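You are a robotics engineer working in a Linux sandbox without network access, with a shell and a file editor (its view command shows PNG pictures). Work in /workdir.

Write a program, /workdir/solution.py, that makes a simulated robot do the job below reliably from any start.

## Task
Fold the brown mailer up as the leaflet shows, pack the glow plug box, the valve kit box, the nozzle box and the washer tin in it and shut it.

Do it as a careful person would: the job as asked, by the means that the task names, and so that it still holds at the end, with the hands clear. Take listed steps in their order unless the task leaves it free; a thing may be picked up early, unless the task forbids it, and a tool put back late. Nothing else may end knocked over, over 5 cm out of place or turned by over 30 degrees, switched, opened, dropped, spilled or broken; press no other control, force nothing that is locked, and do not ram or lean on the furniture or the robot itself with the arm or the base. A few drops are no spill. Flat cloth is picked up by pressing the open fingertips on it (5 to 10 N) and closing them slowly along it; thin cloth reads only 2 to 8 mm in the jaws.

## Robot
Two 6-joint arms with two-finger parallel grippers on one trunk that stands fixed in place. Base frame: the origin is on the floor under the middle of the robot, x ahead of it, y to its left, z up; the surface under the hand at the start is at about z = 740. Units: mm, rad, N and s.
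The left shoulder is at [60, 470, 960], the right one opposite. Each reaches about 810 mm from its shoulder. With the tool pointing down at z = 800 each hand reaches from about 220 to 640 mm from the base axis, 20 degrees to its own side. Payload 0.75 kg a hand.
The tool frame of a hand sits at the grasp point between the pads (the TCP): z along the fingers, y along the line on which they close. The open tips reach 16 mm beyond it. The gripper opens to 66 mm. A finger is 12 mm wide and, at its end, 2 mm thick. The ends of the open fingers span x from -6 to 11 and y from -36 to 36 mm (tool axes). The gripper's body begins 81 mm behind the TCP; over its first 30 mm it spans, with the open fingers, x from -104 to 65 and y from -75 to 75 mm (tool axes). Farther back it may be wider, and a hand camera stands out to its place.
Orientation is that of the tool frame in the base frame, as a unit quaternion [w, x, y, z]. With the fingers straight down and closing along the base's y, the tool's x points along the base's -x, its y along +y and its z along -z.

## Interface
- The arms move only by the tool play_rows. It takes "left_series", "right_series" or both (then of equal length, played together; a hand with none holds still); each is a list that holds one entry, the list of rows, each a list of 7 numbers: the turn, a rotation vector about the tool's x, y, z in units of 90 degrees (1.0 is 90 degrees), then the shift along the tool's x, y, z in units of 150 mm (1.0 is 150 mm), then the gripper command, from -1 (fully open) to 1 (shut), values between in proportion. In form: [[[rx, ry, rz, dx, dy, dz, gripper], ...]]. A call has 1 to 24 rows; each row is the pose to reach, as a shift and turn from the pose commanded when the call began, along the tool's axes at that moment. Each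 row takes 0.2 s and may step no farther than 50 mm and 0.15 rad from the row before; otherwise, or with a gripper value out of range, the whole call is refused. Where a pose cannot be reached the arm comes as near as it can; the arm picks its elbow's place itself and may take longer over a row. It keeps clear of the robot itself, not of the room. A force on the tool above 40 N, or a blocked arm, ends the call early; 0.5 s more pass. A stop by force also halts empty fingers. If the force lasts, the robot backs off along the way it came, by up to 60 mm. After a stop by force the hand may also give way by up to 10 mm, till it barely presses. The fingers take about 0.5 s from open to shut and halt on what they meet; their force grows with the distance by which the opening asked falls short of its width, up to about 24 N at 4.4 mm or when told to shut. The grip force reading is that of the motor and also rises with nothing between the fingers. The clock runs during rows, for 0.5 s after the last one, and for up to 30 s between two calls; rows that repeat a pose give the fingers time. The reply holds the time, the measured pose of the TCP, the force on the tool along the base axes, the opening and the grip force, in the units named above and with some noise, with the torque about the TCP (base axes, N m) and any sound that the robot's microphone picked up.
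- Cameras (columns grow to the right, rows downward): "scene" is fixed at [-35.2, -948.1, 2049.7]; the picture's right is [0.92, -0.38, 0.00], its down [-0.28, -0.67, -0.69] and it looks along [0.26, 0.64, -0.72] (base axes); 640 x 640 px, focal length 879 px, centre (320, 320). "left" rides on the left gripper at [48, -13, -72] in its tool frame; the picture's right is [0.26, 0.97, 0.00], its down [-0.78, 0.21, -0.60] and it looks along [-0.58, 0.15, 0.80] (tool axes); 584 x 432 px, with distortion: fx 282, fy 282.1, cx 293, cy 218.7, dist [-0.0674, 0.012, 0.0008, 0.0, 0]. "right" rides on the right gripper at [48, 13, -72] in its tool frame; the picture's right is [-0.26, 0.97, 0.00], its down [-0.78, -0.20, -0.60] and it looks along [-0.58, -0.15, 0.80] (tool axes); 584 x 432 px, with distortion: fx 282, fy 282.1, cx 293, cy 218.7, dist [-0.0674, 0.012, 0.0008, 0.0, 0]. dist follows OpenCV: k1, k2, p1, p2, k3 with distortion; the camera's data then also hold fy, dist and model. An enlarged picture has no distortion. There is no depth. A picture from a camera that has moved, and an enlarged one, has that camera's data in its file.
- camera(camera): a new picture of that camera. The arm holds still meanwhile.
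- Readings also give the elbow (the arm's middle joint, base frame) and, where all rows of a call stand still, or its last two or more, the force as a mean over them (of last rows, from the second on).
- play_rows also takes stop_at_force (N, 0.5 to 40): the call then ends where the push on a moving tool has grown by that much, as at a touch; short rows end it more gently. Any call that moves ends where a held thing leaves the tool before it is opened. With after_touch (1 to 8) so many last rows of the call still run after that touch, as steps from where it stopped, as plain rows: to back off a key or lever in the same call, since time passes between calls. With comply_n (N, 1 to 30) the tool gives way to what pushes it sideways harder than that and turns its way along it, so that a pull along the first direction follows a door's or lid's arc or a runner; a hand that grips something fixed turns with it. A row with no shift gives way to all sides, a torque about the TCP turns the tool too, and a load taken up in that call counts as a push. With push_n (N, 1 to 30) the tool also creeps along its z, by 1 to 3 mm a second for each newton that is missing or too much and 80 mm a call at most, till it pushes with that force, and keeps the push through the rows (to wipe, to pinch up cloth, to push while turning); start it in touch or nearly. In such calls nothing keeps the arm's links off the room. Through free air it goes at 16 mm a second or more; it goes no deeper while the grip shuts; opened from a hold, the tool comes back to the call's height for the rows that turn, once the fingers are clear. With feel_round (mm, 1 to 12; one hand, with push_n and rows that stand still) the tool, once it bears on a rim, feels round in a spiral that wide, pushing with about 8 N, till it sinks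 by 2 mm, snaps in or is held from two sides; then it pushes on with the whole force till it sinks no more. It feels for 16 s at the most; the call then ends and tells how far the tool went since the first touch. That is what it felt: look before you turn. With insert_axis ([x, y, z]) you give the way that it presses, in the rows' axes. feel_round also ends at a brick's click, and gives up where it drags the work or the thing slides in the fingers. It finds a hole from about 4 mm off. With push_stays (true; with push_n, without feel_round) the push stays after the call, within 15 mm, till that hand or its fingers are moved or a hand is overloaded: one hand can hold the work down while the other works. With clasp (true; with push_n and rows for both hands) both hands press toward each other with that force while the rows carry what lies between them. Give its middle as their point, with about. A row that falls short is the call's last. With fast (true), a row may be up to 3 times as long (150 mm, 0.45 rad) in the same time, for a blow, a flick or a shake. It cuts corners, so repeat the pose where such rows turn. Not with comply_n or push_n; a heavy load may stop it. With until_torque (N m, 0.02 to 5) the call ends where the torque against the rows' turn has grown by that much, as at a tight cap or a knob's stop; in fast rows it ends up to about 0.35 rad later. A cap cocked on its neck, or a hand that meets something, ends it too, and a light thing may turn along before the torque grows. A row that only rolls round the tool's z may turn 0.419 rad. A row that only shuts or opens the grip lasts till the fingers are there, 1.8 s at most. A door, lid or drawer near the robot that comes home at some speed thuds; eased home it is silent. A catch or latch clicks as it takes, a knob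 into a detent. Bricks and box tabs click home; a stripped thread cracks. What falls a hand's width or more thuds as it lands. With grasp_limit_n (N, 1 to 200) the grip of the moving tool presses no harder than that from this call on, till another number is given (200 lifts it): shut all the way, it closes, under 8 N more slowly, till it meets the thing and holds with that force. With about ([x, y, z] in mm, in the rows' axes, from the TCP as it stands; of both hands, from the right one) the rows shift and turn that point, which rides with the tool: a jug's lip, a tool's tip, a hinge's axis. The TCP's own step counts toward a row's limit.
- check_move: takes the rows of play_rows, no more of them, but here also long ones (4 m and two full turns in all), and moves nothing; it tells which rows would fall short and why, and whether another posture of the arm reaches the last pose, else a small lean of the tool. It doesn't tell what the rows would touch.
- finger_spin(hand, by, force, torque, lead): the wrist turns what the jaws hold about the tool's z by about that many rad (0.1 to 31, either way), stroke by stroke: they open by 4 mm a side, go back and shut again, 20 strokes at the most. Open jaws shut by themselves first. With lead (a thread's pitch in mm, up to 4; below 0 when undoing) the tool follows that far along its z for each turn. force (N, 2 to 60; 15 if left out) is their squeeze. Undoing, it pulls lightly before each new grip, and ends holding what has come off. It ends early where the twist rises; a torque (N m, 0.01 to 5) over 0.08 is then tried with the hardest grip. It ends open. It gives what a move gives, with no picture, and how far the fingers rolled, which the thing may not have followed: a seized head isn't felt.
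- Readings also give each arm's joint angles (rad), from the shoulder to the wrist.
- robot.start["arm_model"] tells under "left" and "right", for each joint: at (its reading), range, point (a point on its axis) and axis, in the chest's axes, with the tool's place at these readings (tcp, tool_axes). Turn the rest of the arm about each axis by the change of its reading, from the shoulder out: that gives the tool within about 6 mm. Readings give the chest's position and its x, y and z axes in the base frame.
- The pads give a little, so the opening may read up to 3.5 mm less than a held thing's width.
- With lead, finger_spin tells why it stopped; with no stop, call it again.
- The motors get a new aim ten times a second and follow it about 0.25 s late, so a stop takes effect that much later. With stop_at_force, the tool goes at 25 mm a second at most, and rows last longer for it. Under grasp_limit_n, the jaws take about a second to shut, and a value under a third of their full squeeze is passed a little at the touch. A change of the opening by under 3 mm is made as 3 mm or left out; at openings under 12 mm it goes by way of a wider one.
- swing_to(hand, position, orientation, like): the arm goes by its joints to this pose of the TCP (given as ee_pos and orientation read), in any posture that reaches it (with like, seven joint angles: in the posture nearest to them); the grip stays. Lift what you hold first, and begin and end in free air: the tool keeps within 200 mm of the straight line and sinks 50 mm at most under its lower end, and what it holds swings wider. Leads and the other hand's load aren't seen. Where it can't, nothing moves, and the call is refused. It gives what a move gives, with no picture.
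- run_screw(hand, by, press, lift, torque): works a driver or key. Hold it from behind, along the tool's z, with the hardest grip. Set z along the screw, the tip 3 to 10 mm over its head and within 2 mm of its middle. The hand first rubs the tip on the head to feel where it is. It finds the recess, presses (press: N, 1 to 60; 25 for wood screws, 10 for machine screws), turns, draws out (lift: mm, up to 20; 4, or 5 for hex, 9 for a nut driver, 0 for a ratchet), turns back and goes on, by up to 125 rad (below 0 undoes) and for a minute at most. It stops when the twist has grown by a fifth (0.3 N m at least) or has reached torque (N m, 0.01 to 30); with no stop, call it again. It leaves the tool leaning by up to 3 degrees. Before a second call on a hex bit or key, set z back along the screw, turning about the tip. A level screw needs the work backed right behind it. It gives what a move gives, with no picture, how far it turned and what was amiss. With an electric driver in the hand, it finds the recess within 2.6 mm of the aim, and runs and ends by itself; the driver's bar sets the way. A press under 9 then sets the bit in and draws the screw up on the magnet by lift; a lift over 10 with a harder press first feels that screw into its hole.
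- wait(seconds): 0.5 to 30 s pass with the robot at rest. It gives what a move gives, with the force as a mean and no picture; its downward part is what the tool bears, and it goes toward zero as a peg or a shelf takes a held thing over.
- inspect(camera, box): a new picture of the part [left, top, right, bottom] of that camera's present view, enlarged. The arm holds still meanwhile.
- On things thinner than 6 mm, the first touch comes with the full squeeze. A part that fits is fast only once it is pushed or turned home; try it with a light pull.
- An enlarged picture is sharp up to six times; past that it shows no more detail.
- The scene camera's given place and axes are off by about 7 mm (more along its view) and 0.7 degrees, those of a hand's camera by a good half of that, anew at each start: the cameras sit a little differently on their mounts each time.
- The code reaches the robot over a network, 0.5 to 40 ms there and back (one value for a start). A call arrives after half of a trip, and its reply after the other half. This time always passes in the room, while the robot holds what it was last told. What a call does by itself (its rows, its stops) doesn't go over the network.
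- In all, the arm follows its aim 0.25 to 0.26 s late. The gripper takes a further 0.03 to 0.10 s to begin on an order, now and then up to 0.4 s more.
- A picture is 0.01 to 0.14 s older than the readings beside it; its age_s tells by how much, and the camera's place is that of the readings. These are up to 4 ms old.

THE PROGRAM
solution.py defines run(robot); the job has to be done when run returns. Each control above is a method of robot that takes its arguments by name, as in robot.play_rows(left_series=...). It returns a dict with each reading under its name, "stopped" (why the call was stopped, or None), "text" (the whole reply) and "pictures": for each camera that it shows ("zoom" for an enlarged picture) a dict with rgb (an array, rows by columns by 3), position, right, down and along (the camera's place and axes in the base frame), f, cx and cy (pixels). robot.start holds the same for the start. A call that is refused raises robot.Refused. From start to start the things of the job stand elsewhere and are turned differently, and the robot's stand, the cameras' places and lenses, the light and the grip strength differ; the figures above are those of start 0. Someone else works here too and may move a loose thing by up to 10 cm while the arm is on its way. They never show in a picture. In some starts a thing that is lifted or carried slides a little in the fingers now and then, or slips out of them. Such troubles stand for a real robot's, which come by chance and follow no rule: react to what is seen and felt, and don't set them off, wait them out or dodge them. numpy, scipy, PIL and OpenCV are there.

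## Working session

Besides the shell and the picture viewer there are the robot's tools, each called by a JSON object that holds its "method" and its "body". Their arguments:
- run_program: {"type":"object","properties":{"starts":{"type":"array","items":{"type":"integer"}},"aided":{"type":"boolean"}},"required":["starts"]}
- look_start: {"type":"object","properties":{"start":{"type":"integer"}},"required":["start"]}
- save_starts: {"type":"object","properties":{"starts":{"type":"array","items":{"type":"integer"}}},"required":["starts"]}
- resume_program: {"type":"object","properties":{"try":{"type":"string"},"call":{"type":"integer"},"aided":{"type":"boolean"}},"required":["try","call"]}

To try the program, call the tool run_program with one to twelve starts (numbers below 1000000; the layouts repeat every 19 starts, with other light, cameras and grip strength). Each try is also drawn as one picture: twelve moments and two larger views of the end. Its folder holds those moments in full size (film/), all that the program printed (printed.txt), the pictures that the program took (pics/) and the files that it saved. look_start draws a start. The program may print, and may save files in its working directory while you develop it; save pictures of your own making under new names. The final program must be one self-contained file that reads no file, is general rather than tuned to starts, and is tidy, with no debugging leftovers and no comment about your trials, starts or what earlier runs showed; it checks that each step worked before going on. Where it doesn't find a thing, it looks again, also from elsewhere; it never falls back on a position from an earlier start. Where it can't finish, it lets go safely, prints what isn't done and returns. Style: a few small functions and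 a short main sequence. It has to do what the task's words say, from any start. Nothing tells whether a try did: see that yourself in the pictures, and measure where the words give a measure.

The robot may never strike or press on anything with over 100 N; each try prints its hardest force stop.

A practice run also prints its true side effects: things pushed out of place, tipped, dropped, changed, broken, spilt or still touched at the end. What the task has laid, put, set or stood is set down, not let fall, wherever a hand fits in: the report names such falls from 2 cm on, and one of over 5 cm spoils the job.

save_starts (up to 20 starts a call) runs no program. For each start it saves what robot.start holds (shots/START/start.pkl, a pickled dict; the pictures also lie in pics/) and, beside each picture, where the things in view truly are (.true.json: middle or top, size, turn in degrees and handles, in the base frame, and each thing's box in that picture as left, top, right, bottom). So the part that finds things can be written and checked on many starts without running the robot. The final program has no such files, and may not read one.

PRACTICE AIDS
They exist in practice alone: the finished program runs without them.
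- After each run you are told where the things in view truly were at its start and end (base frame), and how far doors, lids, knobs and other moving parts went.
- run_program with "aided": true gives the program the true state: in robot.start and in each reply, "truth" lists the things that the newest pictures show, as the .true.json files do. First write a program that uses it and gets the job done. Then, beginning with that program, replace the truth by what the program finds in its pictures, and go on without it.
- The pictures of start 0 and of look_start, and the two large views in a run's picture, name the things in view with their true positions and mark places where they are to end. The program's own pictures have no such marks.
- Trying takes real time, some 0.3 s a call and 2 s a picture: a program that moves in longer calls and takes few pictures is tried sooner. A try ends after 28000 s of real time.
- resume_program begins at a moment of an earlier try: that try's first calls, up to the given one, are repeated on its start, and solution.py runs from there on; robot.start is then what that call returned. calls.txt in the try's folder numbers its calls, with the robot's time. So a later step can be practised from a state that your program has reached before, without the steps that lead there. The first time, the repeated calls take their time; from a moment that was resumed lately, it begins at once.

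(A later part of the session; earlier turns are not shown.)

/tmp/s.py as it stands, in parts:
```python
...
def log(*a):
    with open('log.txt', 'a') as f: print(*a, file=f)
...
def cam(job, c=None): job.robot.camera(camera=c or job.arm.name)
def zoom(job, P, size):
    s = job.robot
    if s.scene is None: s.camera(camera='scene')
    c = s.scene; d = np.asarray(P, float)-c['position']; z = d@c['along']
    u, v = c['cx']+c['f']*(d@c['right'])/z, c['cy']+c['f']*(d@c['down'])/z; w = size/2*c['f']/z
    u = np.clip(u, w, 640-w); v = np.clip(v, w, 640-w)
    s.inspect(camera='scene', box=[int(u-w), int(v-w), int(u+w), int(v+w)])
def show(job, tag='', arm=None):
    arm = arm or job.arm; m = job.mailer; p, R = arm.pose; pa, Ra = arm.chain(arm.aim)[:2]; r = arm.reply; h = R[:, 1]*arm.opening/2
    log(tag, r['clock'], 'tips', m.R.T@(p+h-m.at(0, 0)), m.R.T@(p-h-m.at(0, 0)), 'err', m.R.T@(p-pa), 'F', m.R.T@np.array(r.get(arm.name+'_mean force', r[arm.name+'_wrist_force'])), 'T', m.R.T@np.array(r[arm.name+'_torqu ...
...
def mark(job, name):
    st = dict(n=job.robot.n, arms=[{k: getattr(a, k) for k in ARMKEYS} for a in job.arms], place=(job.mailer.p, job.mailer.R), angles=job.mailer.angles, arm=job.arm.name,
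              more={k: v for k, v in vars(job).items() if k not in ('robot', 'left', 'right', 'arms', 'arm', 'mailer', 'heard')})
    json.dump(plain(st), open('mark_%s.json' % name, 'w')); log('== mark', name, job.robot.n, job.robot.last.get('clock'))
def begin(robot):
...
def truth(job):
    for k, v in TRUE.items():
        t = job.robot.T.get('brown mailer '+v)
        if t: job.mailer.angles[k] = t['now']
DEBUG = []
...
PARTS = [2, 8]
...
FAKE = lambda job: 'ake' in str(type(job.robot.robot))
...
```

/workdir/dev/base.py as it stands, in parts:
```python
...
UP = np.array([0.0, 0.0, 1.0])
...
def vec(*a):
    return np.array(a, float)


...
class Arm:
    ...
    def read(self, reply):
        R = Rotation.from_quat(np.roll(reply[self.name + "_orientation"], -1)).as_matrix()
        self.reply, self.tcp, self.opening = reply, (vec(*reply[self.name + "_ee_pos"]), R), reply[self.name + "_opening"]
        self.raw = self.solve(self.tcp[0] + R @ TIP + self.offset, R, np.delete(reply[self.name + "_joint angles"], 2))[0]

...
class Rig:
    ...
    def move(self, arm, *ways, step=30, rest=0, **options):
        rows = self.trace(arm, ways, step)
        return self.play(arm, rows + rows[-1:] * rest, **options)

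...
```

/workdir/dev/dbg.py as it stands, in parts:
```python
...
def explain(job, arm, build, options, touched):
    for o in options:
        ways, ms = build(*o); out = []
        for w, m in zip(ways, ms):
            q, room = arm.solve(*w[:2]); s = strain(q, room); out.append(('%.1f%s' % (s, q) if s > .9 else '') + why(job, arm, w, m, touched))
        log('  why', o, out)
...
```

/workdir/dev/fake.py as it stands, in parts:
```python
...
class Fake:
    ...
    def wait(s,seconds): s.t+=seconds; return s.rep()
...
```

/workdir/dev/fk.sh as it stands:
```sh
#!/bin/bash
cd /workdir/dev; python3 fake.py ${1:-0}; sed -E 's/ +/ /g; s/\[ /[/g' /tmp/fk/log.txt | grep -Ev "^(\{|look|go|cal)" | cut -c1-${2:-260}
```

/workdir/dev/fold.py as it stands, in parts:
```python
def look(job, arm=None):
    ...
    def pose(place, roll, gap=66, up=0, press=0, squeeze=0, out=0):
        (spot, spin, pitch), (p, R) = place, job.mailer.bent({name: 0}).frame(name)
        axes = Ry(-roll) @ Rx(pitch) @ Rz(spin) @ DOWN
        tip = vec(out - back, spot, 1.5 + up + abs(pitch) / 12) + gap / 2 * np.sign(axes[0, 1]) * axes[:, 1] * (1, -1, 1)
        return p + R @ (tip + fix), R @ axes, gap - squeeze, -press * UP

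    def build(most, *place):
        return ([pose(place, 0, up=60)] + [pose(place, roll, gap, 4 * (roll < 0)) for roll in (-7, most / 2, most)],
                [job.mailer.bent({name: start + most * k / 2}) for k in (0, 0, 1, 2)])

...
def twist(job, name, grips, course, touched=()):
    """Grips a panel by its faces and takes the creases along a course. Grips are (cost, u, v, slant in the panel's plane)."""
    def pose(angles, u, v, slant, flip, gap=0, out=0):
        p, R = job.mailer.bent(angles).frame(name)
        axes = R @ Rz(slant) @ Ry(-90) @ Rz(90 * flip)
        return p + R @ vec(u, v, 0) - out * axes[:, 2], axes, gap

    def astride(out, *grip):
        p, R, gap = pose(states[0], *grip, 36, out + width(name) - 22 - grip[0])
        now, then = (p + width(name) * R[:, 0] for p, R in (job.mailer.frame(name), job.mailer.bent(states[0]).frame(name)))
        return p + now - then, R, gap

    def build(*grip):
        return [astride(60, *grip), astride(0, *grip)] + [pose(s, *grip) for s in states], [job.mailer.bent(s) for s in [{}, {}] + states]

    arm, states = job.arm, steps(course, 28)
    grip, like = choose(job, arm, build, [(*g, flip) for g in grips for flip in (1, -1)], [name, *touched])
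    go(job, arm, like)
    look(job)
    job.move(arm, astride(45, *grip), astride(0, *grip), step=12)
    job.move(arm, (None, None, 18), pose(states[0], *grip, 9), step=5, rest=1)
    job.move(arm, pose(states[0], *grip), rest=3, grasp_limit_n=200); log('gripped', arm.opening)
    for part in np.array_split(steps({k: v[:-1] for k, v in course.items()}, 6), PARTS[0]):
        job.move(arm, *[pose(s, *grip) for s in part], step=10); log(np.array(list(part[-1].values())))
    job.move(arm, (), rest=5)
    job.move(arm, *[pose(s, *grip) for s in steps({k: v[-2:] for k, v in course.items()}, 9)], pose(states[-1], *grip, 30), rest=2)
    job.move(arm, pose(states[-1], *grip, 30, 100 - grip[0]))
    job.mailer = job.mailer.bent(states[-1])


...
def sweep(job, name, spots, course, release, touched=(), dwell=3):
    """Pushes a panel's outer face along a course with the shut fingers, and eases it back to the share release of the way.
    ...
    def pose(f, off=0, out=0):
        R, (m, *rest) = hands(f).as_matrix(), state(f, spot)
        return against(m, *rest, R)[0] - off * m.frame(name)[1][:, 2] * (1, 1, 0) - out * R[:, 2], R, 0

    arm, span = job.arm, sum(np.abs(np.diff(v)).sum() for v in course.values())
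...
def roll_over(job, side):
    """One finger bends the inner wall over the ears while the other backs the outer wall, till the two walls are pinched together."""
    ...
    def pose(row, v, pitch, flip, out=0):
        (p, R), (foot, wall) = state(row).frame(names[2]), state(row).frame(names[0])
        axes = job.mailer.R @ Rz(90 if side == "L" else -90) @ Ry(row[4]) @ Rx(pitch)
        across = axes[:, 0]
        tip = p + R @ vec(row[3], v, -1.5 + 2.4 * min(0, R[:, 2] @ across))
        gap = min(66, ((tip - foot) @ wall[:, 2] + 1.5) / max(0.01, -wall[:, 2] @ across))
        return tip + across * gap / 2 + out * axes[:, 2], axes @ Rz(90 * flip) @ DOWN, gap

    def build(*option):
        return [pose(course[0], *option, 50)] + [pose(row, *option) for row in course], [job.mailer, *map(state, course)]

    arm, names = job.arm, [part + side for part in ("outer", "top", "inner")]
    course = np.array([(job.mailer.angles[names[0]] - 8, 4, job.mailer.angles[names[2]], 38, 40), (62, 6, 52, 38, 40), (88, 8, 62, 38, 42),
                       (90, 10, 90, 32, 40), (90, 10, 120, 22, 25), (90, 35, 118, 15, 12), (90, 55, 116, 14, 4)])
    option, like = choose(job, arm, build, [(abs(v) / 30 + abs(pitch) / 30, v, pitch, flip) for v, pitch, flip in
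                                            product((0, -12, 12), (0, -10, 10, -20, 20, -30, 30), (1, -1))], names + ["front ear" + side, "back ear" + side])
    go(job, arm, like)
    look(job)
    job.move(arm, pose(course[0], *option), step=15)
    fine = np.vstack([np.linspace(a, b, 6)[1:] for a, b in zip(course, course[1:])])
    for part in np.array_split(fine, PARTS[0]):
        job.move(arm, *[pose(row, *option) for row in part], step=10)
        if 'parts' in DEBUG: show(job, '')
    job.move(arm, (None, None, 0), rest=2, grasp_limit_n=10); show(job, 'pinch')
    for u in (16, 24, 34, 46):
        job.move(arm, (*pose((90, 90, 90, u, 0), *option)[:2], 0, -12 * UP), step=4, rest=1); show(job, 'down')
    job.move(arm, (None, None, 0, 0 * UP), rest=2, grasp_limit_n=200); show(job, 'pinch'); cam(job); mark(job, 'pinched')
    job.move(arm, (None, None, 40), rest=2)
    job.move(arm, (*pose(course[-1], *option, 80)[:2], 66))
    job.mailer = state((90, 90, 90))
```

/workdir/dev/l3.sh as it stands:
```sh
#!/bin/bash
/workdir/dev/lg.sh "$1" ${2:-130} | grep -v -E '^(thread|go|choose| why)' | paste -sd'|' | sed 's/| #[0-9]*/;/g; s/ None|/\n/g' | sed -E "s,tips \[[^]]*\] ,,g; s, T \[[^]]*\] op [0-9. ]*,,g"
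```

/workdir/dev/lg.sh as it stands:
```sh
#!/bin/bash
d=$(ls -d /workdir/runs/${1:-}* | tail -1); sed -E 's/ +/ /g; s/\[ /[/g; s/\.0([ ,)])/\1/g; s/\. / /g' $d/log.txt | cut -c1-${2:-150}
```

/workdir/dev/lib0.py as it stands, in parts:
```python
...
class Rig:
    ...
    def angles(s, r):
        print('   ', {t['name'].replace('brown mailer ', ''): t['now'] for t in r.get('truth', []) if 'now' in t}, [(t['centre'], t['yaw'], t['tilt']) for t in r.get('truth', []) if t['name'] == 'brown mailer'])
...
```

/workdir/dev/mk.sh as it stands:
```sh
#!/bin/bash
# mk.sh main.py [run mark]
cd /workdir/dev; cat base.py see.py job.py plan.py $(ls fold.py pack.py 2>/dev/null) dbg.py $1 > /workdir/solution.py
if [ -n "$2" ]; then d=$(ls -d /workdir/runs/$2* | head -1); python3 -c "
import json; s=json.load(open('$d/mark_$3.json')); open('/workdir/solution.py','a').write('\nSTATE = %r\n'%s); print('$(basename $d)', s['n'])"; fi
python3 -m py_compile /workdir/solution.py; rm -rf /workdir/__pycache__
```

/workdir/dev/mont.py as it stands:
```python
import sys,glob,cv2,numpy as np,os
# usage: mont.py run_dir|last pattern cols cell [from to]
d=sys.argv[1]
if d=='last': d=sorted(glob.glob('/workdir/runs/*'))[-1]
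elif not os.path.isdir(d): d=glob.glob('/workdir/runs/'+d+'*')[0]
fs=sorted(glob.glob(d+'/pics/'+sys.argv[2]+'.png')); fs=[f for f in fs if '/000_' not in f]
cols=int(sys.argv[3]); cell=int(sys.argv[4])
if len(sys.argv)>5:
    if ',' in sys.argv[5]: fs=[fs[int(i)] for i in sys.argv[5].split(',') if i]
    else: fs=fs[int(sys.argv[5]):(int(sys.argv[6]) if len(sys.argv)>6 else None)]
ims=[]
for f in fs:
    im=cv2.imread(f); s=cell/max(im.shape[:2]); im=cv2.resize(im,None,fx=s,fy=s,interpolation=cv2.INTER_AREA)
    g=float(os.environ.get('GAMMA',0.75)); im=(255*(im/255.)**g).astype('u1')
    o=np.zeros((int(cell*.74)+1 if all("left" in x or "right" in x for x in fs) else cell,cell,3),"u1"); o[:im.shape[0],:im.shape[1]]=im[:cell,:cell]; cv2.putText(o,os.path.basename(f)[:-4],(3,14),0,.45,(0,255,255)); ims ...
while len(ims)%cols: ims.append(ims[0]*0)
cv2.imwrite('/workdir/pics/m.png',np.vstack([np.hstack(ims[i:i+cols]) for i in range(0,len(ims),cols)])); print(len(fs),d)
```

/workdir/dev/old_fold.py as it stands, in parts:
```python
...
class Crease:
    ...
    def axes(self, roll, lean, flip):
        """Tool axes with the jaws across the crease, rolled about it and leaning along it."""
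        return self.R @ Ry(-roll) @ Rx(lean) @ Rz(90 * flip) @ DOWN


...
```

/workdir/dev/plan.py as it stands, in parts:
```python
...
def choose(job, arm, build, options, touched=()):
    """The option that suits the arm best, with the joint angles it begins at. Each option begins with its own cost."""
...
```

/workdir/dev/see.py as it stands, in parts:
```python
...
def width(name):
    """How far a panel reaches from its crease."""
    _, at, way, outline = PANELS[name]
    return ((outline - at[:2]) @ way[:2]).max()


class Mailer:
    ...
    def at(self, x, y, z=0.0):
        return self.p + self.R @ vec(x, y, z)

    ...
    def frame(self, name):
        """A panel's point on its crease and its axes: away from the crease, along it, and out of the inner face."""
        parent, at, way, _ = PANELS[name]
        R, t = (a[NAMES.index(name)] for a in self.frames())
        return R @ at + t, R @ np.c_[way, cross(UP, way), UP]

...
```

```bash
cd /workdir/dev; ./l3.sh
```

```text
 #251 LFE=87 LBE=90 x=398 y=201 z=742 yaw=-30; LIW=34|look 0.76 48 [-1 -0.7 -1.3] -0.2 F=72 B=73 FE=91 BE=92 I=36; LOW=4 LIW=51 LWT=5; LIW=58|gripped 2.1; ROW=2 LOW=34 LWT=8 z=746 tilt=3|[45 6 50.]; ROW=0 LOW=89 LIW=32 LWT=2 z=742 tilt=0|[92 3 28.]; LOW=46 LIW=35|== mark t1 262 576.6
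```

```bash
cd /workdir/dev; python3 - <<'E'
import re
s=open('fold.py').read()
a=s.index('    course = np.array([(job.mailer.angles[names[0]] - 8'); b=s.index('    option, like = choose(job, arm, build, [(abs(v) / 30')
s=s[:a]+'''    start = vec(*[job.mailer.angles[name] for name in names], 45, 52)
    course = np.array([start - (6, 0, 0, 0, 0), start + (8, 5, 6, 0, 0), (88, *start[1:3] + 3, 42, 45), (90, 70, 52, 42, 22), (90, 85, 70, 44, 5), (90, 90, 86, 44, 0)])
'''+s[b:]
a=s.index("    job.move(arm, (None, None, 0), rest=2, grasp_limit_n=10)"); b=s.index("    job.move(arm, (None, None, 40), rest=2)")
s=s[:a]+'''    job.move(arm, (None, None, 0), rest=2); show(job, 'pinch')
    job.move(arm, (None, None, 0, -20 * UP), rest=2); show(job, 'down')
    job.move(arm, (None, None, 0, 0 * UP))
'''+s[b:]
open('fold.py','w').write(s)
E
cat > m11.py <<'E'
def run(robot):
    job = begin(robot); L, Rt = job.arms; PARTS[0] = 4
    S = lambda *rows: dict(zip(('outerL', 'topL', 'innerL'), zip(*rows)))
    G = lambda u: [(abs(s) / 20 + abs(v) / 40, u, v, s) for s in (0, -10, 10, -20, 20) for v in (0, -15, 15)]
    twist(job, 'innerL', G(-6), S((50, 0, 5), (15, 100, 5), (44, 52, 10)), ['topL', 'outerL']); job.mailer.angles['innerL'] = 33
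    look(job); mark(job, 'tws'); PARTS[0] = 6; DEBUG[:] = ['parts']
    if not FAKE(job): truth(job)
    roll_over(job, 'L'); cam(job); zoom(job, job.mailer.at(0, 70, 40), 200)
    mark(job, 'so')
E
./mk.sh m11.py 059 t1; ./fk.sh | grep -v tips
```

```text
059_start0 262
ok 0 26 calls 5 pics 50 s
choose 2.81 [-6, 15, 10, 1]
gripped 2.5
[41.8 23.5 5. ]
[31.5 52.9 5. ]
[23.2 76.5 5. ]
[15. 100. 5.]
== mark tws 275 21.900000000000002
choose 1.35 [0, -20, -1]
== mark so 294 49.999999999999986
```

{"method": "resume_program", "body": {"try": "059_start0", "call": 262, "aided": true}}

```text
start 0: the program ran to its end; ended at 632 s after 32 calls; force stops 0; side effects: mailer right inner is still touched; picture: runs/060_start0/film.png
truly, at the start (base frame, mm): brown mailer middle [368.0, 226.0, 741.0], turned -86.0 degrees; glow plug box middle [544.0, -130.0, 762.0], turned -83.0 degrees; brown mailer inside top [372.0, 227.0, 743.0], turned -86.0 degrees; valve kit box middle [478.0, -105.0, 761.0], turned -83.0 degrees; nozzle box middle [362.0, -106.0, 762.0], turned -89.0 degrees; washer tin middle [418.0, -182.0, 761.0], turned -86.0 degrees; spares board middle [452.0, -137.0, 746.0], turned -86.0 degrees; blue cloth middle [396.0, -345.0, 758.0], its own corners [[513.0, -305.0, 751.0], [476.0, -386.0, 741.0], [299.0, -335.0, 741.0], [396.0, -254.0, 748.0]], 26% lying open; brown mailer right front ear middle [294.0, 108.0, 741.0], turned to -0.0 degrees (shut 90.0, open 0.0); brown mailer right outer wall middle [376.0, 104.0, 741.0], turned to -0.0 degrees (shut 90.0, open 0.0); brown mailer right wall top middle [378.0, 72.0, 741.0], turned to 0.0 degrees (shut 90.0, open 0.0); brown mailer front wall middle [285.0, 221.0, 741.0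], turned to 0.0 degrees (shut 90.0, open 0.0); brown mailer right inner wall middle [380.0, 40.0, 741.0], turned to 0.0 degrees (shut 90.0, open 0.0); brown mailer right back ear middle [456.0, 118.0, 741.0], turned to 0.0 degrees (shut 90.0, open 0.0); brown mailer back wall middle [451.0, 232.0, 741.0], turned to -0.0 degrees (shut 90.0, open 0.0); brown mailer left front ear middle [279.0, 335.0, 741.0], turned to -0.0 degrees (shut 90.0, open 0.0)
truly, at the end (base frame, mm): brown mailer middle [402.0, 200.0, 742.0], turned -121.0 degrees; glow plug box middle [544.0, -130.0, 762.0], turned -83.0 degrees; brown mailer inside top [405.0, 197.0, 743.0], turned -121.0 degrees; valve kit box middle [478.0, -105.0, 761.0], turned -83.0 degrees; nozzle box middle [362.0, -106.0, 762.0], turned -89.0 degrees; washer tin middle [418.0, -182.0, 761.0], turned -86.0 degrees; brown mailer right inner wall middle [305.0, 40.0, 741.0], turned to 0.3 degrees (shut 90.0, open 0.0); brown mailer right wall top middle [322.0, 67.0, 741.0], turned to -0.3 degrees (shut 90.0, open 0.0); brown mailer right outer wall middle [338.0, 95.0, 742.0], turned to -0.0 degrees (shut 90.0, open 0.0); brown mailer left front ear middle [419.0, 295.0, 772.0], turned to 87.3 degrees (shut 90.0, open 0.0); brown mailer right back ear middle [396.0, 70.0, 768.0], turned to -0.9 degrees (shut 90.0, open 0.0); brown mailer left back ear middle [481.0, 256.0, 775.0], turned to 90.1 degrees (shut 90.0, open 0.0); brown mailer left inner wall middle [481.0, 331.0, 785.0], turned to 80.9 degrees (shut 90.0, open 0.0); brown mailer right front ear middle [294.0, 132.0, 769.0], turned to -0.8 degrees (shut 90.0, open 0.0); brown mailer left lid wing middle [527.0, 244.0, 848.0], turned to 0.1 degrees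 (shut 90.0, open 0.0); brown mailer left outer wall middle [464.0, 304.0, 748.0], turned to 13.7 degrees (shut 90.0, open 0.0)
truly, parts that move: brown mailer right front ear turns from 90 (shut) to 0 (open) degrees: -0 at the start, -0.8 to -0 on the way, -0.8 at the end; brown mailer right outer wall turns from 90 (shut) to 0 (open) degrees: -0 at the start, -0 to 2.4 on the way, -0 at the end; brown mailer right wall top turns from 90 (shut) to 0 (open) degrees: 0 at the start, -0.4 to 0 on the way, -0.3 at the end; brown mailer front wall turns from 90 (shut) to 0 (open) degrees: 0 at the start, 0 to 75.4 on the way, 75.4 at the end; brown mailer right inner wall turns from 90 (shut) to 0 (open) degrees: 0 at the start, 0 to 0.4 on the way, 0.3 at the end; brown mailer right back ear turns from 90 (shut) to 0 (open) degrees: 0 at the start, -1 to 0 on the way, -0.9 at the end; brown mailer back wall turns from 90 (shut) to 0 (open) degrees: -0 at the start, -0 to 73 on the way, 73 at the end; brown mailer left front ear turns from 90 (shut) to 0 (open) degrees: -0 at the start, -0 to 104.9 on the way, 87.3 at the end
```

```bash
cd /workdir/dev; ./lg.sh "" 170 | sed -E 's/ T \[[^]]*\]//' | tail -n +3;  python3 mont.py last '*' 3 400
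```

```text
 #263 LIW=35 LFE=87 LOW=46 x=399 y=201 z=742 yaw=-30
look 0.82 195 [0.1 0.4 0.4] 0 F=75 B=73 FE=92 BE=91 O=46 I=35
 #265 LBE=90
 #266 LIW=57 LWT=6 LOW=15
 #267 LIW=40 LWT=3 LOW=21
gripped 3.2
 #268 LIW=54 LWT=5 LOW=15
[41.8 23.5 5 ]
 #269 LIW=76 LWT=10 LOW=5
[31.5 52.9 5 ]
 #270 LIW=101 LWT=5 LOW=-0
[23.2 76.5 5 ]
 #271 LIW=121 LWT=0 x=403
[15 100 5.]
 #273 LIW=81 LWT=2 LOW=18
 #274 LIW=66
look 0.19 14 [1.4 -2.6 0.1] -0.4 F=75 B=71 FE=92 BE=91 O=45 T=52 I=33
== mark tws 275 None
choose 5.51 [0, -10, -1]
 why [0, -10, -1] ['room=2.6', 'room=2.3', 'room=0.4', '', 'wingL=0.9', 'wingL=4.2', 'wingL=4.9']
 why (0, 0, -1) ['room=2.7', 'room=3.2', '', '', 'wingL=5.8', 'wingL=5.3', 'flap=5.8']
 why (0, 0, 1) ['room=2.7', 'room=5.8', '', '', '', '99.0[0.5 0.5 1.8 0.1 0.8 3 ]', '99.0[0.5 0.5 1.8 -0 0.8 3.1]']
go [0.1 -0 ] 2.7
 #277 LOW=24
look 0.83 95 [4 1 -0.6] -0.7 F=75 B=73 FE=87 BE=90 O=23 I=66
 #281 LIW=69 LOW=31
 617.8 tips [-0.7 172.6 39.3] [-0.9 144 75.8] err [-0.8 1.2 1.1] F [7.2 5.9 -5 ] op 46.4 0.1
 #282 LIW=76 LOW=59
 620 tips [-0.7 125 60.4] [-0.2 91.1 95.6] err [-0.5 18.1 8.7] F [0.2 9.8 5.3] op 48.8 0.1
 #283 LIW=105 LWT=8 LOW=36 y=198 yaw=-32
 622 tips [3.4 142 43.3] [6.1 93.3 70.5] err [4.7 46.3 13.6] F [-0.7 17.8 8.9] op 55.9 3.8
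 #284 LIW=114 LWT=11 LFE=105 LOW=42 LBE=104 x=406
 623.3 tips [9.8 130.9 48.8] [11.9 89.4 59.6] err [10.8 35.4 27.6] F [-8.4 14.3 29.1] op 42.9 6.4
 #285 LIW=153 LWT=9 LFE=87 LOW=20 LBE=90
 624.6 tips [3 95.1 25.2] [3 69.8 26.9] err [2.9 0.7 7.5] F [1 0.9 4.2] op 25.3 0.0
 #286 LIW=150 LWT=6 LOW=11
 625.9 tips [0.6 93 16.2] [0.7 79.5 16.2] err [0.6 -1.8 0.4] F [-0.5 0.3 3.5] op 13.5 0.0
 #287 LIW=81 LWT=1 LFE=91 LOW=13
pinch 627 tips [0.6 87.9 16.1] [0.6 85.8 16.1] err [0.5 -1.1 0.3] F [0.6 1.1 2.1] op 2.1 24.0
 #288 x=402
down 628.5 tips [-3.6 87.8 10.1] [-3.6 85.7 10.1] err [-3.8 -1.2 -5.8] F [4.7 1 6.3] op 2.1 24.1
 #290 LFE=87
== mark so 294 None
6 /workdir/runs/060_start0
```

```bash
cd /workdir/dev; python3 - <<'E'
s=open('fold.py').read()
a=s.index('    def astride('); b=s.index('    def build(*grip)')
s=s[:a]+'''    def astride(out, u, v, *rest):
        R, (p, axes) = pose(states[0], u, v, *rest)[1], job.mailer.frame(name)
        spread = (width(name) - u) * axes[:, 0] @ R[:, 1]
        return p + axes @ vec(u, v, 0) + R @ vec(0, spread / 2, out * (u - width(name) - 25)), R, abs(spread) + 26

'''+s[b:]
s=s.replace("[astride(60, *grip), astride(0, *grip)]","[astride(1.3, *grip), astride(0, *grip)]").replace("job.move(arm, astride(45, *grip), astride(0","job.move(arm, astride(1, *grip), astride(0")
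s=s.replace("    job.move(arm, (None, None, 18), pose(states[0], *grip, 9), step=5, rest=1)\n","    job.move(arm, pose(states[0], *grip, 16), step=5, rest=1)\n")
open('fold.py','w').write(s)
E
cat > m11.py <<'E'
def run(robot):
    job = begin(robot); L, Rt = job.arms; PARTS[0] = 6
    S = lambda *rows: dict(zip(('outerL', 'topL', 'innerL'), zip(*rows)))
    G = lambda u: [(abs(s) / 20 + abs(v) / 40, u, v, s) for s in (0, -10, 10, -20, 20) for v in (0, -15, 15, -28, 28)]
    twist(job, 'innerL', G(-11), S((62, 0, 3), (30, 60, 0), (22, 104, 0), (60, 60, 0), (46, 52, 10)), ['topL', 'outerL']); job.mailer.angles['innerL'] = 30
    look(job); mark(job, 'tws'); PARTS[0] = 6; DEBUG[:] = ['parts']
    if not FAKE(job): truth(job)
    if job.mailer.angles['topL'] < 20: return
    roll_over(job, 'L'); cam(job); zoom(job, job.mailer.at(0, 70, 40), 200)
    mark(job, 'so')
E
./mk.sh m11.py 059 t1; ./fk.sh | grep -v tips
```

```text
059_start0 262
0 FAILED Failed('the left hand has no way to get there') [('run', 1038), ('twist', 801), ('choose', 656)]
choose 6 None
 why (-11, 0, 0, -1) ['', '', '', '', '', '', '', 'front earL/f=4.3', '', '', '']
 why (-11, 0, 0, 1) ['', '', '', '', '', 'wingL=3.9', 'flap=8.6', 'lid=8.2', 'lid=9.0', 'flap=6.6', 'flap=4.5']
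```

```bash
cd /workdir/dev; sed -i 's/S((62, 0, 3), (30, 60, 0), (22, 104, 0), (60, 60, 0), (46, 52, 10))/S((62, 0, 3), (40, 60, 0), (32, 94, 0), (64, 58, 0), (48, 48, 10))/' m11.py; sed -i "s/q, room = arm.solve(\*w\[:2\]); s = strain(q, room); out.append(('%.1f%s' % (s, q) if s > .9 else '')/q, room = arm.solve(*w[:2]); s = strain(q, room); jump = len(out) and np.abs(q - q_).max() > 1.3; q_ = q; out.append('JUMP' * int(jump) + ('%.1f%s' % (s, q) if s > .9 else '')/" dbg.py; ./mk.sh m11.py 059 t1; ./fk.sh | grep -v tips
```

```text
059_start0 262
ok 0 28 calls 5 pics 50 s
choose 4.88 [-11, 28, 10, 1]
 why [-11, 28, 10, 1] ['', '', 'innerL=0.4', 'innerL=0.4', 'innerL=0.4', 'innerL=0.4', 'innerL=0.4', 'front earL/f=3.4', 'innerL=0.4', 'innerL=0.4', 'innerL=0.4']
 why (-11, 0, 0, -1) ['', '', '', '', '', 'JUMP99.0[0.5 0.5 1.8 -0.2 0.8 -3.1]', '', 'front earL/f=0.7', '', '', '']
 why (-11, 0, 0, 1) ['', '', '', '', 'wingL=0.8', 'wingL=4.3', 'flap=8.0', 'flap=7.1', 'lid=7.9', 'lid=8.2', 'lid=4.6']
gripped 2.5
[54. 21.8 1.9]
[46. 43.6 0.8]
[38.7 65.7 0. ]
[33.3 88.3 0. ]
[45.7 78.6 0. ]
[64. 58. 0.]
== mark tws 277 22.100000000000005
choose 1.32 [0, -20, -1]
== mark so 296 50.39999999999999
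```

{"method": "resume_program", "body": {"try": "059_start0", "call": 262, "aided": true}}

```text
start 0: the program ran to its end; ended at 632 s after 34 calls; force stops 0; side effects: mailer right inner is still touched; picture: runs/061_start0/film.png
truly, at the start (base frame, mm): brown mailer middle [368.0, 226.0, 741.0], turned -86.0 degrees; glow plug box middle [544.0, -130.0, 762.0], turned -83.0 degrees; brown mailer inside top [372.0, 227.0, 743.0], turned -86.0 degrees; valve kit box middle [478.0, -105.0, 761.0], turned -83.0 degrees; nozzle box middle [362.0, -106.0, 762.0], turned -89.0 degrees; washer tin middle [418.0, -182.0, 761.0], turned -86.0 degrees; spares board middle [452.0, -137.0, 746.0], turned -86.0 degrees; blue cloth middle [396.0, -345.0, 758.0], its own corners [[513.0, -305.0, 751.0], [476.0, -386.0, 741.0], [299.0, -335.0, 741.0], [396.0, -254.0, 748.0]], 26% lying open; brown mailer right front ear middle [294.0, 108.0, 741.0], turned to -0.0 degrees (shut 90.0, open 0.0); brown mailer right outer wall middle [376.0, 104.0, 741.0], turned to -0.0 degrees (shut 90.0, open 0.0); brown mailer right wall top middle [378.0, 72.0, 741.0], turned to 0.0 degrees (shut 90.0, open 0.0); brown mailer front wall middle [285.0, 221.0, 741.0], turned to 0.0 degrees (shut 90.0, open 0.0); brown mailer right inner wall middle [380.0, 40.0, 741.0], turned to 0.0 degrees (shut 90.0, open 0.0); brown mailer right back ear middle [456.0, 118.0, 741.0], turned to 0.0 degrees (shut 90.0, open 0.0); brown mailer back wall middle [451.0, 232.0, 741.0], turned to -0.0 degrees (shut 90.0, open 0.0); brown mailer left front ear middle [279.0, 335.0, 741.0], turned to -0.0 degrees (shut 90.0, open 0.0)
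truly, at the end (base frame, mm): brown mailer middle [402.0, 199.0, 742.0], turned -121.0 degrees; glow plug box middle [544.0, -130.0, 762.0], turned -83.0 degrees; brown mailer inside top [406.0, 197.0, 743.0], turned -121.0 degrees; valve kit box middle [478.0, -105.0, 761.0], turned -83.0 degrees; nozzle box middle [362.0, -106.0, 762.0], turned -89.0 degrees; washer tin middle [418.0, -182.0, 761.0], turned -86.0 degrees; brown mailer right inner wall middle [305.0, 39.0, 741.0], turned to 0.5 degrees (shut 90.0, open 0.0); brown mailer right wall top middle [322.0, 66.0, 741.0], turned to -0.2 degrees (shut 90.0, open 0.0); brown mailer left inner wall middle [467.0, 304.0, 816.0], turned to 39.1 degrees (shut 90.0, open 0.0); brown mailer right outer wall middle [339.0, 94.0, 742.0], turned to -0.4 degrees (shut 90.0, open 0.0); brown mailer left front ear middle [418.0, 297.0, 774.0], turned to 84.7 degrees (shut 90.0, open 0.0); brown mailer left wall top middle [472.0, 314.0, 787.0], turned to 29.6 degrees (shut 90.0, open 0.0); brown mailer right back ear middle [397.0, 69.0, 768.0], turned to -0.9 degrees (shut 90.0, open 0.0); brown mailer left outer wall middle [461.0, 296.0, 762.0], turned to 46.1 degrees (shut 90.0, open 0.0); brown mailer right front ear middle [291.0, 133.0, 769.0], turned to -0.8 degrees (shut 90.0, open 0.0); brown mailer left back ear middle [483.0, 255.0, 775.0], turned to 90.1 degrees (shut 90.0, open 0.0)
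truly, parts that move: brown mailer right front ear turns from 90 (shut) to 0 (open) degrees: -0 at the start, -0.8 to -0 on the way, -0.8 at the end; brown mailer right outer wall turns from 90 (shut) to 0 (open) degrees: -0 at the start, -0.4 to 0.5 on the way, -0.4 at the end; brown mailer right wall top turns from 90 (shut) to 0 (open) degrees: 0 at the start, -0.4 to 0 on the way, -0.2 at the end; brown mailer front wall turns from 90 (shut) to 0 (open) degrees: 0 at the start, 0 to 0 on the way, 0 at the end; brown mailer right inner wall turns from 90 (shut) to 0 (open) degrees: 0 at the start, 0 to 0.5 on the way, 0.5 at the end; brown mailer right back ear turns from 90 (shut) to 0 (open) degrees: 0 at the start, -0.9 to 0 on the way, -0.9 at the end; brown mailer back wall turns from 90 (shut) to 0 (open) degrees: -0 at the start, -0 to -0 on the way, -0 at the end; brown mailer left front ear turns from 90 (shut) to 0 (open) degrees: -0 at the start, -0 to 98 on the way, 84.7 at the end
```

```bash
cd /workdir/dev; ./lg.sh "" 170 | sed -E 's/ T \[[^]]*\]//' | grep -v why | tail -n +3;  python3 mont.py last '*' 3 400
```

```text
 #263 LIW=35 LFE=87 LOW=46 x=399 y=201 z=742 yaw=-30
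look 0.84 194 [0.7 0.6 0.4] 0.2 F=75 B=73 FE=89 BE=91 O=45 I=36
 #265 LBE=90
 #266 LIW=29 LOW=54
 #267 LIW=8 LOW=62
gripped 2.5
 #268 LIW=10 LWT=14
[54 21.8 1.9]
 #269 LWT=41 LOW=49
[46 43.6 0.8]
 #270 LIW=8 LWT=67 LOW=38
[38.7 65.7 0 ]
 #271 LIW=10 LWT=86 LOW=29
[33.3 88.3 0 ]
 #272 LWT=77 LOW=40
[45.7 78.6 0 ]
 #273 LWT=59 LOW=57
[64 58 0.]
 #275 LIW=21 LWT=44 LOW=45
look 0.42 25 [-0.4 -1.8 -0.3] 0.1 F=75 B=72 FE=89 BE=91 O=46 T=48 I=30
== mark tws 277 None
choose 1.05 [12, -10, -1]
go [0.1 -0 ] 0.1
look 0.65 108 [0 0.2 -0.6] 0.1 F=73 B=73 FE=88 BE=90 O=44 T=45 I=21
 #283 LIW=30 LWT=47 LOW=53
 618 tips [-13.4 132.2 50.8] [-13.3 100 91.9] err [-1.3 0.4 1 ] F [5.9 4.6 -4.5] op 52.2 0.1
 #284 LOW=63
 619.3 tips [-10.8 119.8 53.8] [-9.8 79.5 95.7] err [1.7 18.7 10.9] F [-2 10.8 9.7] op 58.1 0.0
 #285 LIW=61 LWT=50 LOW=41
 621.1 tips [-8.1 136.7 39.1] [-5.8 84.7 68.4] err [5 40.1 11.8] F [-3.7 16.4 10.5] op 59.7 14.0
 #286 LIW=77 LWT=44 LFE=98 LBE=101 x=402
 622.5 tips [-4.1 135.5 39.8] [-1.4 79.3 54.3] err [9.2 32.6 20.5] F [-6.8 13.9 21.2] op 58.1 20.8
 #287 LIW=27 LWT=21 LFE=85 LOW=75 LBE=90
 624.3 tips [-6.7 104 26.1] [-6.3 77.2 27.7] err [5.4 8.8 8.3] F [4 4.6 9.9] op 26.8 7.0
 #288 LIW=42 LWT=16 LOW=69
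 625.6 tips [-6.9 111.8 23.8] [-6.7 86.9 23.7] err [5.1 11.4 8 ] F [1 7.3 11.7] op 24.9 23.2
pinch 626.7 tips [-6.9 111.8 23.8] [-6.7 86.9 23.7] err [5.1 11.4 7.9] F [-2.2 6.6 11.7] op 24.9 22.9
 #290 LWT=18
down 628.2 tips [-6.9 113.7 22.6] [-6.7 88.8 22.2] err [5 13.3 6.5] F [3.5 8.1 20.9] op 24.9 23.5
 #292 LWT=29
 #293 LIW=39 LOW=46
== mark so 296 None
6 /workdir/runs/061_start0
```

```bash
cd /workdir/dev; python3 - <<'E'
s=open('fold.py').read()
a=s.index('    start = vec(*[job.mailer.angles[name] for name in names]'); b=s.index('    option, like = choose(job, arm, build, [(abs(v) / 30')
s=s[:a]+'''    outer, top, inner = (job.mailer.angles[name] for name in names)
    course = np.array([(outer - 6, top, inner, 36, 50, 12), (outer + 5, 62, 40, 36, 50, 9), (outer + 15, 62, 40, 36, 42, 0), (89, 62, 40, 38, 22, 0),
                       (90, 75, 58, 38, 4, 0), (90, 88, 72, 38, 0, 0), (90, 90, 86, 38, 0, 0)])
'''+s[b:]
s=s.replace("/ max(0.01, -wall[:, 2] @ across))","/ max(0.01, -wall[:, 2] @ across) + row[5])")
open('fold.py','w').write(s)
E
cat > m11.py <<'E'
def run(robot):
    job = begin(robot); L, Rt = job.arms; PARTS[0] = 6; DEBUG[:] = ['parts']
    job.mailer.angles.update(topL=44, innerL=21)
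    roll_over(job, 'L'); cam(job); zoom(job, job.mailer.at(0, 70, 40), 200)
    mark(job, 'so')
E
./mk.sh m11.py 061 tws; ./fk.sh | cut -c1-70
```

```text
061_start0 277
ok 0 15 calls 3 pics 30 s
choose 1.07 [12, -10, -1]
 16.3 tips [-12. 127.4 30. ] [-12. 93.1 70.9] err [0. 0.1 0.1] F [-0.3
 17.8 tips [-12. 114.3 39.9] [-11.9 81. 69.8] err [0. 0.1 0.1] F [-0.3
 19.3 tips [-12. 95.2 39.1] [-11.9 50.4 57.3] err [0. 0. 0.1] F [-0.3 
 20.8 tips [-11.9 94.5 34. ] [-11.8 57.4 36.6] err [0.1 0. 0.1] F [-0.
 22.3 tips [-11.9 94.5 24.7] [-11.8 71.6 24.7] err [0.1 0. 0. ] F [-0.
 23.8 tips [-11.9 94.5 21.8] [-11.9 81.9 21.8] err [0.1 0. 0. ] F [-0.
pinch 24.9 tips [-11.8 89.5 21.9] [-11.8 87. 21.9] err [0.1 0. 0. ] F 
down 26.4 tips [-11.7 89.5 21.9] [-11.7 87. 21.9] err [0.1 0. 0. ] F [
== mark so 296 29.70000000000001
```

{"method": "resume_program", "body": {"try": "061_start0", "call": 277, "aided": true}}

```text
start 0: the program ran to its end; ended at 633 s after 19 calls; force stops 0; side effects: mailer right inner is still touched; picture: runs/062_start0/film.png
truly, at the start (base frame, mm): brown mailer middle [368.0, 226.0, 741.0], turned -86.0 degrees; glow plug box middle [544.0, -130.0, 762.0], turned -83.0 degrees; brown mailer inside top [372.0, 227.0, 743.0], turned -86.0 degrees; valve kit box middle [478.0, -105.0, 761.0], turned -83.0 degrees; nozzle box middle [362.0, -106.0, 762.0], turned -89.0 degrees; washer tin middle [418.0, -182.0, 761.0], turned -86.0 degrees; spares board middle [452.0, -137.0, 746.0], turned -86.0 degrees; blue cloth middle [396.0, -345.0, 758.0], its own corners [[513.0, -305.0, 751.0], [476.0, -386.0, 741.0], [299.0, -335.0, 741.0], [396.0, -254.0, 748.0]], 26% lying open; brown mailer right front ear middle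 [294.0, 108.0, 741.0], turned to -0.0 degrees (shut 90.0, open 0.0); brown mailer right outer wall middle [376.0, 104.0, 741.0], turned to -0.0 degrees (shut 90.0, open 0.0); brown mailer right wall top middle [378.0, 72.0, 741.0], turned to 0.0 degrees (shut 90.0, open 0.0); brown mailer front wall middle [285.0, 221.0, 741.0], turned to 0.0 degrees (shut 90.0, open 0.0); brown mailer right inner wall middle [380.0, 40.0, 741.0], turned to 0.0 degrees (shut 90.0, open 0.0); brown mailer right back ear middle [456.0, 118.0, 741.0], turned to 0.0 degrees (shut 90.0, open 0.0); brown mailer back wall middle [451.0, 232.0, 741.0], turned to -0.0 degrees (shut 90.0, open 0.0); brown mailer left front ear middle [279.0, 335.0, 741.0], turned to -0.0 degrees (shut 90.0, open 0.0)
truly, at the end (base frame, mm): brown mailer middle [399.0, 201.0, 742.0], turned -120.0 degrees; glow plug box middle [544.0, -130.0, 762.0], turned -83.0 degrees; brown mailer inside top [402.0, 199.0, 743.0], turned -120.0 degrees; valve kit box middle [478.0, -105.0, 761.0], turned -83.0 degrees; nozzle box middle [362.0, -106.0, 762.0], turned -89.0 degrees; washer tin middle [418.0, -182.0, 761.0], turned -86.0 degrees; brown mailer right inner wall middle [306.0, 40.0, 741.0], turned to 0.4 degrees (shut 90.0, open 0.0); brown mailer right wall top middle [321.0, 67.0, 741.0], turned to -0.3 degrees (shut 90.0, open 0.0); brown mailer left inner wall middle [450.0, 290.0, 803.0], turned to 64.2 degrees (shut 90.0, open 0.0); brown mailer right outer wall middle [338.0, 95.0, 742.0], turned to -0.0 degrees (shut 90.0, open 0.0); brown mailer left front ear middle [412.0, 299.0, 774.0], turned to 87.3 degrees (shut 90.0, open 0.0); brown mailer left wall top middle [464.0, 314.0, 790.0], turned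 to 44.4 degrees (shut 90.0, open 0.0); brown mailer right back ear middle [395.0, 72.0, 768.0], turned to -0.9 degrees (shut 90.0, open 0.0); brown mailer right front ear middle [289.0, 133.0, 768.0], turned to -0.8 degrees (shut 90.0, open 0.0); brown mailer left outer wall middle [455.0, 298.0, 764.0], turned to 50.6 degrees (shut 90.0, open 0.0); brown mailer left back ear middle [478.0, 262.0, 774.0], turned to 84.1 degrees (shut 90.0, open 0.0)
truly, parts that move: brown mailer right front ear turns from 90 (shut) to 0 (open) degrees: -0 at the start, -0.8 to -0 on the way, -0.8 at the end; brown mailer right outer wall turns from 90 (shut) to 0 (open) degrees: -0 at the start, -0 to 0.5 on the way, -0 at the end; brown mailer right wall top turns from 90 (shut) to 0 (open) degrees: 0 at the start, -0.3 to 0 on the way, -0.3 at the end; brown mailer front wall turns from 90 (shut) to 0 (open) degrees: 0 at the start, 0 to 0 on the way, 0 at the end; brown mailer right inner wall turns from 90 (shut) to 0 (open) degrees: 0 at the start, 0 to 0.4 on the way, 0.4 at the end; brown mailer right back ear turns from 90 (shut) to 0 (open) degrees: 0 at the start, -0.9 to 0 on the way, -0.9 at the end; brown mailer back wall turns from 90 (shut) to 0 (open) degrees: -0 at the start, -0 to -0 on the way, -0 at the end; brown mailer left front ear turns from 90 (shut) to 0 (open) degrees: -0 at the start, -0 to 89.3 on the way, 87.3 at the end
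```

```bash
cd /workdir/dev; ./lg.sh "" 170 | sed -E 's/ T \[[^]]*\]//' | grep -v why | tail -n +3;  python3 mont.py last '*' 2 500 -2
```

```text
 #278 LIW=21 LWT=44 LFE=87 LOW=45 x=399 y=201 z=742 yaw=-30
look 0.75 116 [1.2 -0.6 -1 ] -0.1 F=74 B=74 FE=90 BE=91 O=44 T=46 I=21
 #282 LBE=90
 #283 LIW=39 LWT=60 LOW=55
 617.9 tips [-12.4 128 31.9] [-12.8 93.7 72.7] err [-0.6 0.7 1.9] F [1.6 1.8 2.4] op 53.4 0.1
 #284 LOW=64
 619.5 tips [-12.6 115.3 40.9] [-12.5 82.1 70.9] err [-0.6 1.1 1.1] F [5.4 3.9 -5.3] op 44.8 0.0
 #285 LIW=42 LOW=87
 621 tips [-12.3 97.3 40.8] [-12.1 53 58.9] err [-0.3 2.4 1.8] F [5 3.8 -3.3] op 47.9 0.4
 #286 LIW=78 LWT=54
 623 tips [-10.4 96 38.1] [-10.1 59.8 40.7] err [1.6 1.9 4.1] F [0.7 2.2 0.8] op 36.3 3.5
 #287 LIW=105 LWT=45
 625.1 tips [-9.9 95.5 34.9] [-9.7 70.6 34.9] err [2.1 -0 10.3] F [-6.1 -0.1 24 ] op 24.9 11.3
 #288 LIW=110
 626.6 tips [-9.7 95.4 33.7] [-9.8 72.6 33.8] err [2.2 -4.2 12 ] F [-11.8 -3 26.4] op 22.8 20.0
pinch 627.7 tips [-9.6 95.3 33.5] [-9.7 72.7 33.6] err [2.2 -4.2 11.7] F [-11.5 -2.4 26.8] op 22.6 19.1
down 629.2 tips [-9.5 94.9 32.6] [-9.4 73.6 32.7] err [2.3 -4 10.8] F [-8.9 -1.2 33.6] op 21.3 21.0
 #292 LIW=104
 #293 LIW=64 LOW=51 LBE=84
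== mark so 296 None
2 /workdir/runs/062_start0
```

```bash
cd /workdir/dev; python3 - <<'E'
s=open('fold.py').read()
s=s.replace('''* (1, 1, 0) - out * R[:, 2], R, 0
''','''* (1, 1, 0) - out * R[:, 2], R, 0, -m.angles.get("press", 0) * UP
''')
open('fold.py','w').write(s)
E
cat > m11.py <<'E'
def run(robot):
    job = begin(robot); L, Rt = job.arms; PARTS[0] = 8; DEBUG[:] = ['sweep!']
    if not hasattr(job, 'bench'): log('nobench')
    sweep(job, 'front', [(0, (44, 42, 42, 42), 0)], {'front': (70, 135, 160, 175), 'press': (0, 0, 15, 25)}, 0.1, dwell=2)
    cam(job); job.robot.wait(seconds=30); cam(job)
E
./mk.sh m11.py 047 fw; ./fk.sh | cut -c1-70
```

```text
047_start0 171
ok 0 15 calls 11 pics 58 s
thread 0.38 [(0.4, 28, -144, 176), (0.0, 28, -144, 176), (0.0, 28, -14
sweep 12.6 tips [-61.8 1. 43.2] [-61.8 -1.4 42.5] err [0.1 -0.1 0. ] F
sweep 13.7 tips [-42.7 1. 39.4] [-42.7 -1.4 38.7] err [0.1 -0.1 0. ] F
sweep 14.8 tips [-29.3 1. 29.9] [-29.3 -1.4 29.1] err [0.1 -0.1 0. ] F
sweep 15.9 tips [-24.5 1. 24.3] [-24.5 -1.4 23.6] err [0.1 -0.1 0. ] F
sweep 17.0 tips [-20.7 1. 18. ] [-20.8 -1.4 17.2] err [0.1 -0.1 0. ] F
sweep 18.1 tips [-19.1 1. 14.2] [-19.1 -1.4 13.5] err [0.1 -0.1 0. ] F
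sweep 19.2 tips [-17.9 1. 11. ] [-18. -1.4 10.3] err [0.1 -0.1 0. ] F 
sweep 20.1 tips [-17.3 1. 8.8] [-17.3 -1.4 8. ] err [0.1 -0.1 0. ] F [
```

{"method": "resume_program", "body": {"try": "047_start0", "call": 171, "aided": true}}

```text
start 0: the program ran to its end; ended at 414 s after 26 calls; force stops 1, the hardest at 40 N; side effects: mailer right inner is still touched; picture: runs/063_start0/film.png
truly, at the start (base frame, mm): brown mailer middle [368.0, 226.0, 741.0], turned -86.0 degrees; glow plug box middle [544.0, -130.0, 762.0], turned -83.0 degrees; brown mailer inside top [372.0, 227.0, 743.0], turned -86.0 degrees; valve kit box middle [478.0, -105.0, 761.0], turned -83.0 degrees; nozzle box middle [362.0, -106.0, 762.0], turned -89.0 degrees; washer tin middle [418.0, -182.0, 761.0], turned -86.0 degrees; spares board middle [452.0, -137.0, 746.0], turned -86.0 degrees; blue cloth middle [396.0, -345.0, 758.0], its own corners [[513.0, -305.0, 751.0], [476.0, -386.0, 741.0], [299.0, -335.0, 741.0], [396.0, -254.0, 748.0]], 26% lying open; brown mailer right front ear middle [294.0, 108.0, 741.0], turned to -0.0 degrees (shut 90.0, open 0.0); brown mailer right outer wall middle [376.0, 104.0, 741.0], turned to -0.0 degrees (shut 90.0, open 0.0); brown mailer right wall top middle [378.0, 72.0, 741.0], turned to 0.0 degrees (shut 90.0, open 0.0); brown mailer front wall middle [285.0, 221.0, 741.0], turned to 0.0 degrees (shut 90.0, open 0.0); brown mailer right inner wall middle [380.0, 40.0, 741.0], turned to 0.0 degrees (shut 90.0, open 0.0); brown mailer right back ear middle [456.0, 118.0, 741.0], turned to 0.0 degrees (shut 90.0, open 0.0); brown mailer back wall middle [451.0, 232.0, 741.0], turned to -0.0 degrees (shut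 90.0, open 0.0); brown mailer left front ear middle [279.0, 335.0, 741.0], turned to -0.0 degrees (shut 90.0, open 0.0)
truly, at the end (base frame, mm): brown mailer middle [404.0, 192.0, 742.0], turned -89.0 degrees; glow plug box middle [544.0, -130.0, 762.0], turned -83.0 degrees; brown mailer inside top [408.0, 192.0, 743.0], turned -89.0 degrees; valve kit box middle [478.0, -105.0, 761.0], turned -83.0 degrees; nozzle box middle [362.0, -106.0, 762.0], turned -89.0 degrees; washer tin middle [418.0, -182.0, 761.0], turned -86.0 degrees; brown mailer right inner wall middle [406.0, 5.0, 741.0], turned to 0.0 degrees (shut 90.0, open 0.0); brown mailer right wall top middle [406.0, 37.0, 741.0], turned to -0.0 degrees (shut 90.0, open 0.0); brown mailer right outer wall middle [406.0, 69.0, 742.0], turned to -0.0 degrees (shut 90.0, open 0.0); brown mailer right front ear middle [345.0, 78.0, 769.0], turned to -14.0 degrees (shut 90.0, open 0.0); brown mailer right back ear middle [465.0, 79.0, 769.0], turned to -1.0 degrees (shut 90.0, open 0.0); brown mailer front wall middle [349.0, 191.0, 770.0], turned to 88.1 degrees (shut 90.0, open 0.0); brown mailer right lid wing middle [478.0, 90.0, 851.0], turned to 0.0 degrees (shut 90.0, open 0.0); spares board middle [452.0, -137.0, 746.0], turned -86.0 degrees; brown mailer left front ear middle [342.0, 304.0, 769.0], turned to -14.0 degrees (shut 90.0, open 0.0); brown mailer lid middle [476.0, 193.0, 850.0], turned to 0.6 degrees (shut 90.0, open 0.0)
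truly, parts that move: brown mailer right front ear turns from 90 (shut) to 0 (open) degrees: -0 at the start, -31.1 to -0 on the way, -14 at the end; brown mailer right outer wall turns from 90 (shut) to 0 (open) degrees: -0 at the start, -0 to 0.5 on the way, -0 at the end; brown mailer right wall top turns from 90 (shut) to 0 (open) degrees: 0 at the start, -0.2 to 0.1 on the way, -0 at the end; brown mailer front wall turns from 90 (shut) to 0 (open) degrees: 0 at the start, 0 to 149.3 on the way, 88.1 at the end; brown mailer right inner wall turns from 90 (shut) to 0 (open) degrees: 0 at the start, 0 to 0.3 on the way, 0 at the end; brown mailer right back ear turns from 90 (shut) to 0 (open) degrees: 0 at the start, -6.8 to 0 on the way, -1 at the end; brown mailer back wall turns from 90 (shut) to 0 (open) degrees: -0 at the start, -0 to 139.4 on the way, 80 at the end; brown mailer left front ear turns from 90 (shut) to 0 (open) degrees: -0 at the start, -31.1 to -0 on the way, -14 at the end
```

```bash
cd /workdir/dev; ./l3.sh
```

```text
 #172 FW=85 BW=81 x=390 y=194 z=742 yaw=5|look 0.64 169 [-3.2 -0.1 2.2] -0.1 F=86 B=80|sweep 366.2 [-61.7 0 43.7] err [0.1 0.1 0.8] F [-3.5 6.1 1.5]; FW=106|sweep 367.3 [-45.5 -2.1 39.4] err [-2.7 -2 0.4] F [-4.6 5.5 2.1]; FW=129|sweep 368.5 [-31.4 -3.3 31 ] err [-2.1 -3.2 1.5] F [-5.5 4.9 4.4]; RFE=-3 FW=138 LFE=-3|sweep 369.6 [-26.4 -3.3 26.5] err [-1.9 -3.2 2.6] F [-5.2 3.9 9.7]; RFE=-9 FW=142 LFE=-9|sweep 370.7 [-24 -3.3 23.7] err [-3.2 -3.2 6.1] F [-8.6 7.1 19.8]; RFE=-18 FW=146 LFE=-18|sweep 371.9 [-22.5 -3.6 21.3] err [-3.3 -3.5 7.5] F [-10.1 7.7 24.7]; RFE=-27 FW=149 LFE=-27|sweep 373 [-21.1 -3.6 19.4] err [-3.1 -3.5 8.8] F [-12.2 13.1 33.7]| TXT 190 374.1 ['stopped in row 2 (left hand): the force on the tool passed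 its limit at 40 N (the readings are from after the sto; RFE=-31 LFE=-31 x=394|sweep 374.1 [-19.2 -4 20.9] err [0 0 0.] F [-0.9 1.3 4.8]; RFE=-28 LFE=-28; RFE=-14 FW=88 LFE=-14 x=404 yaw=1
```

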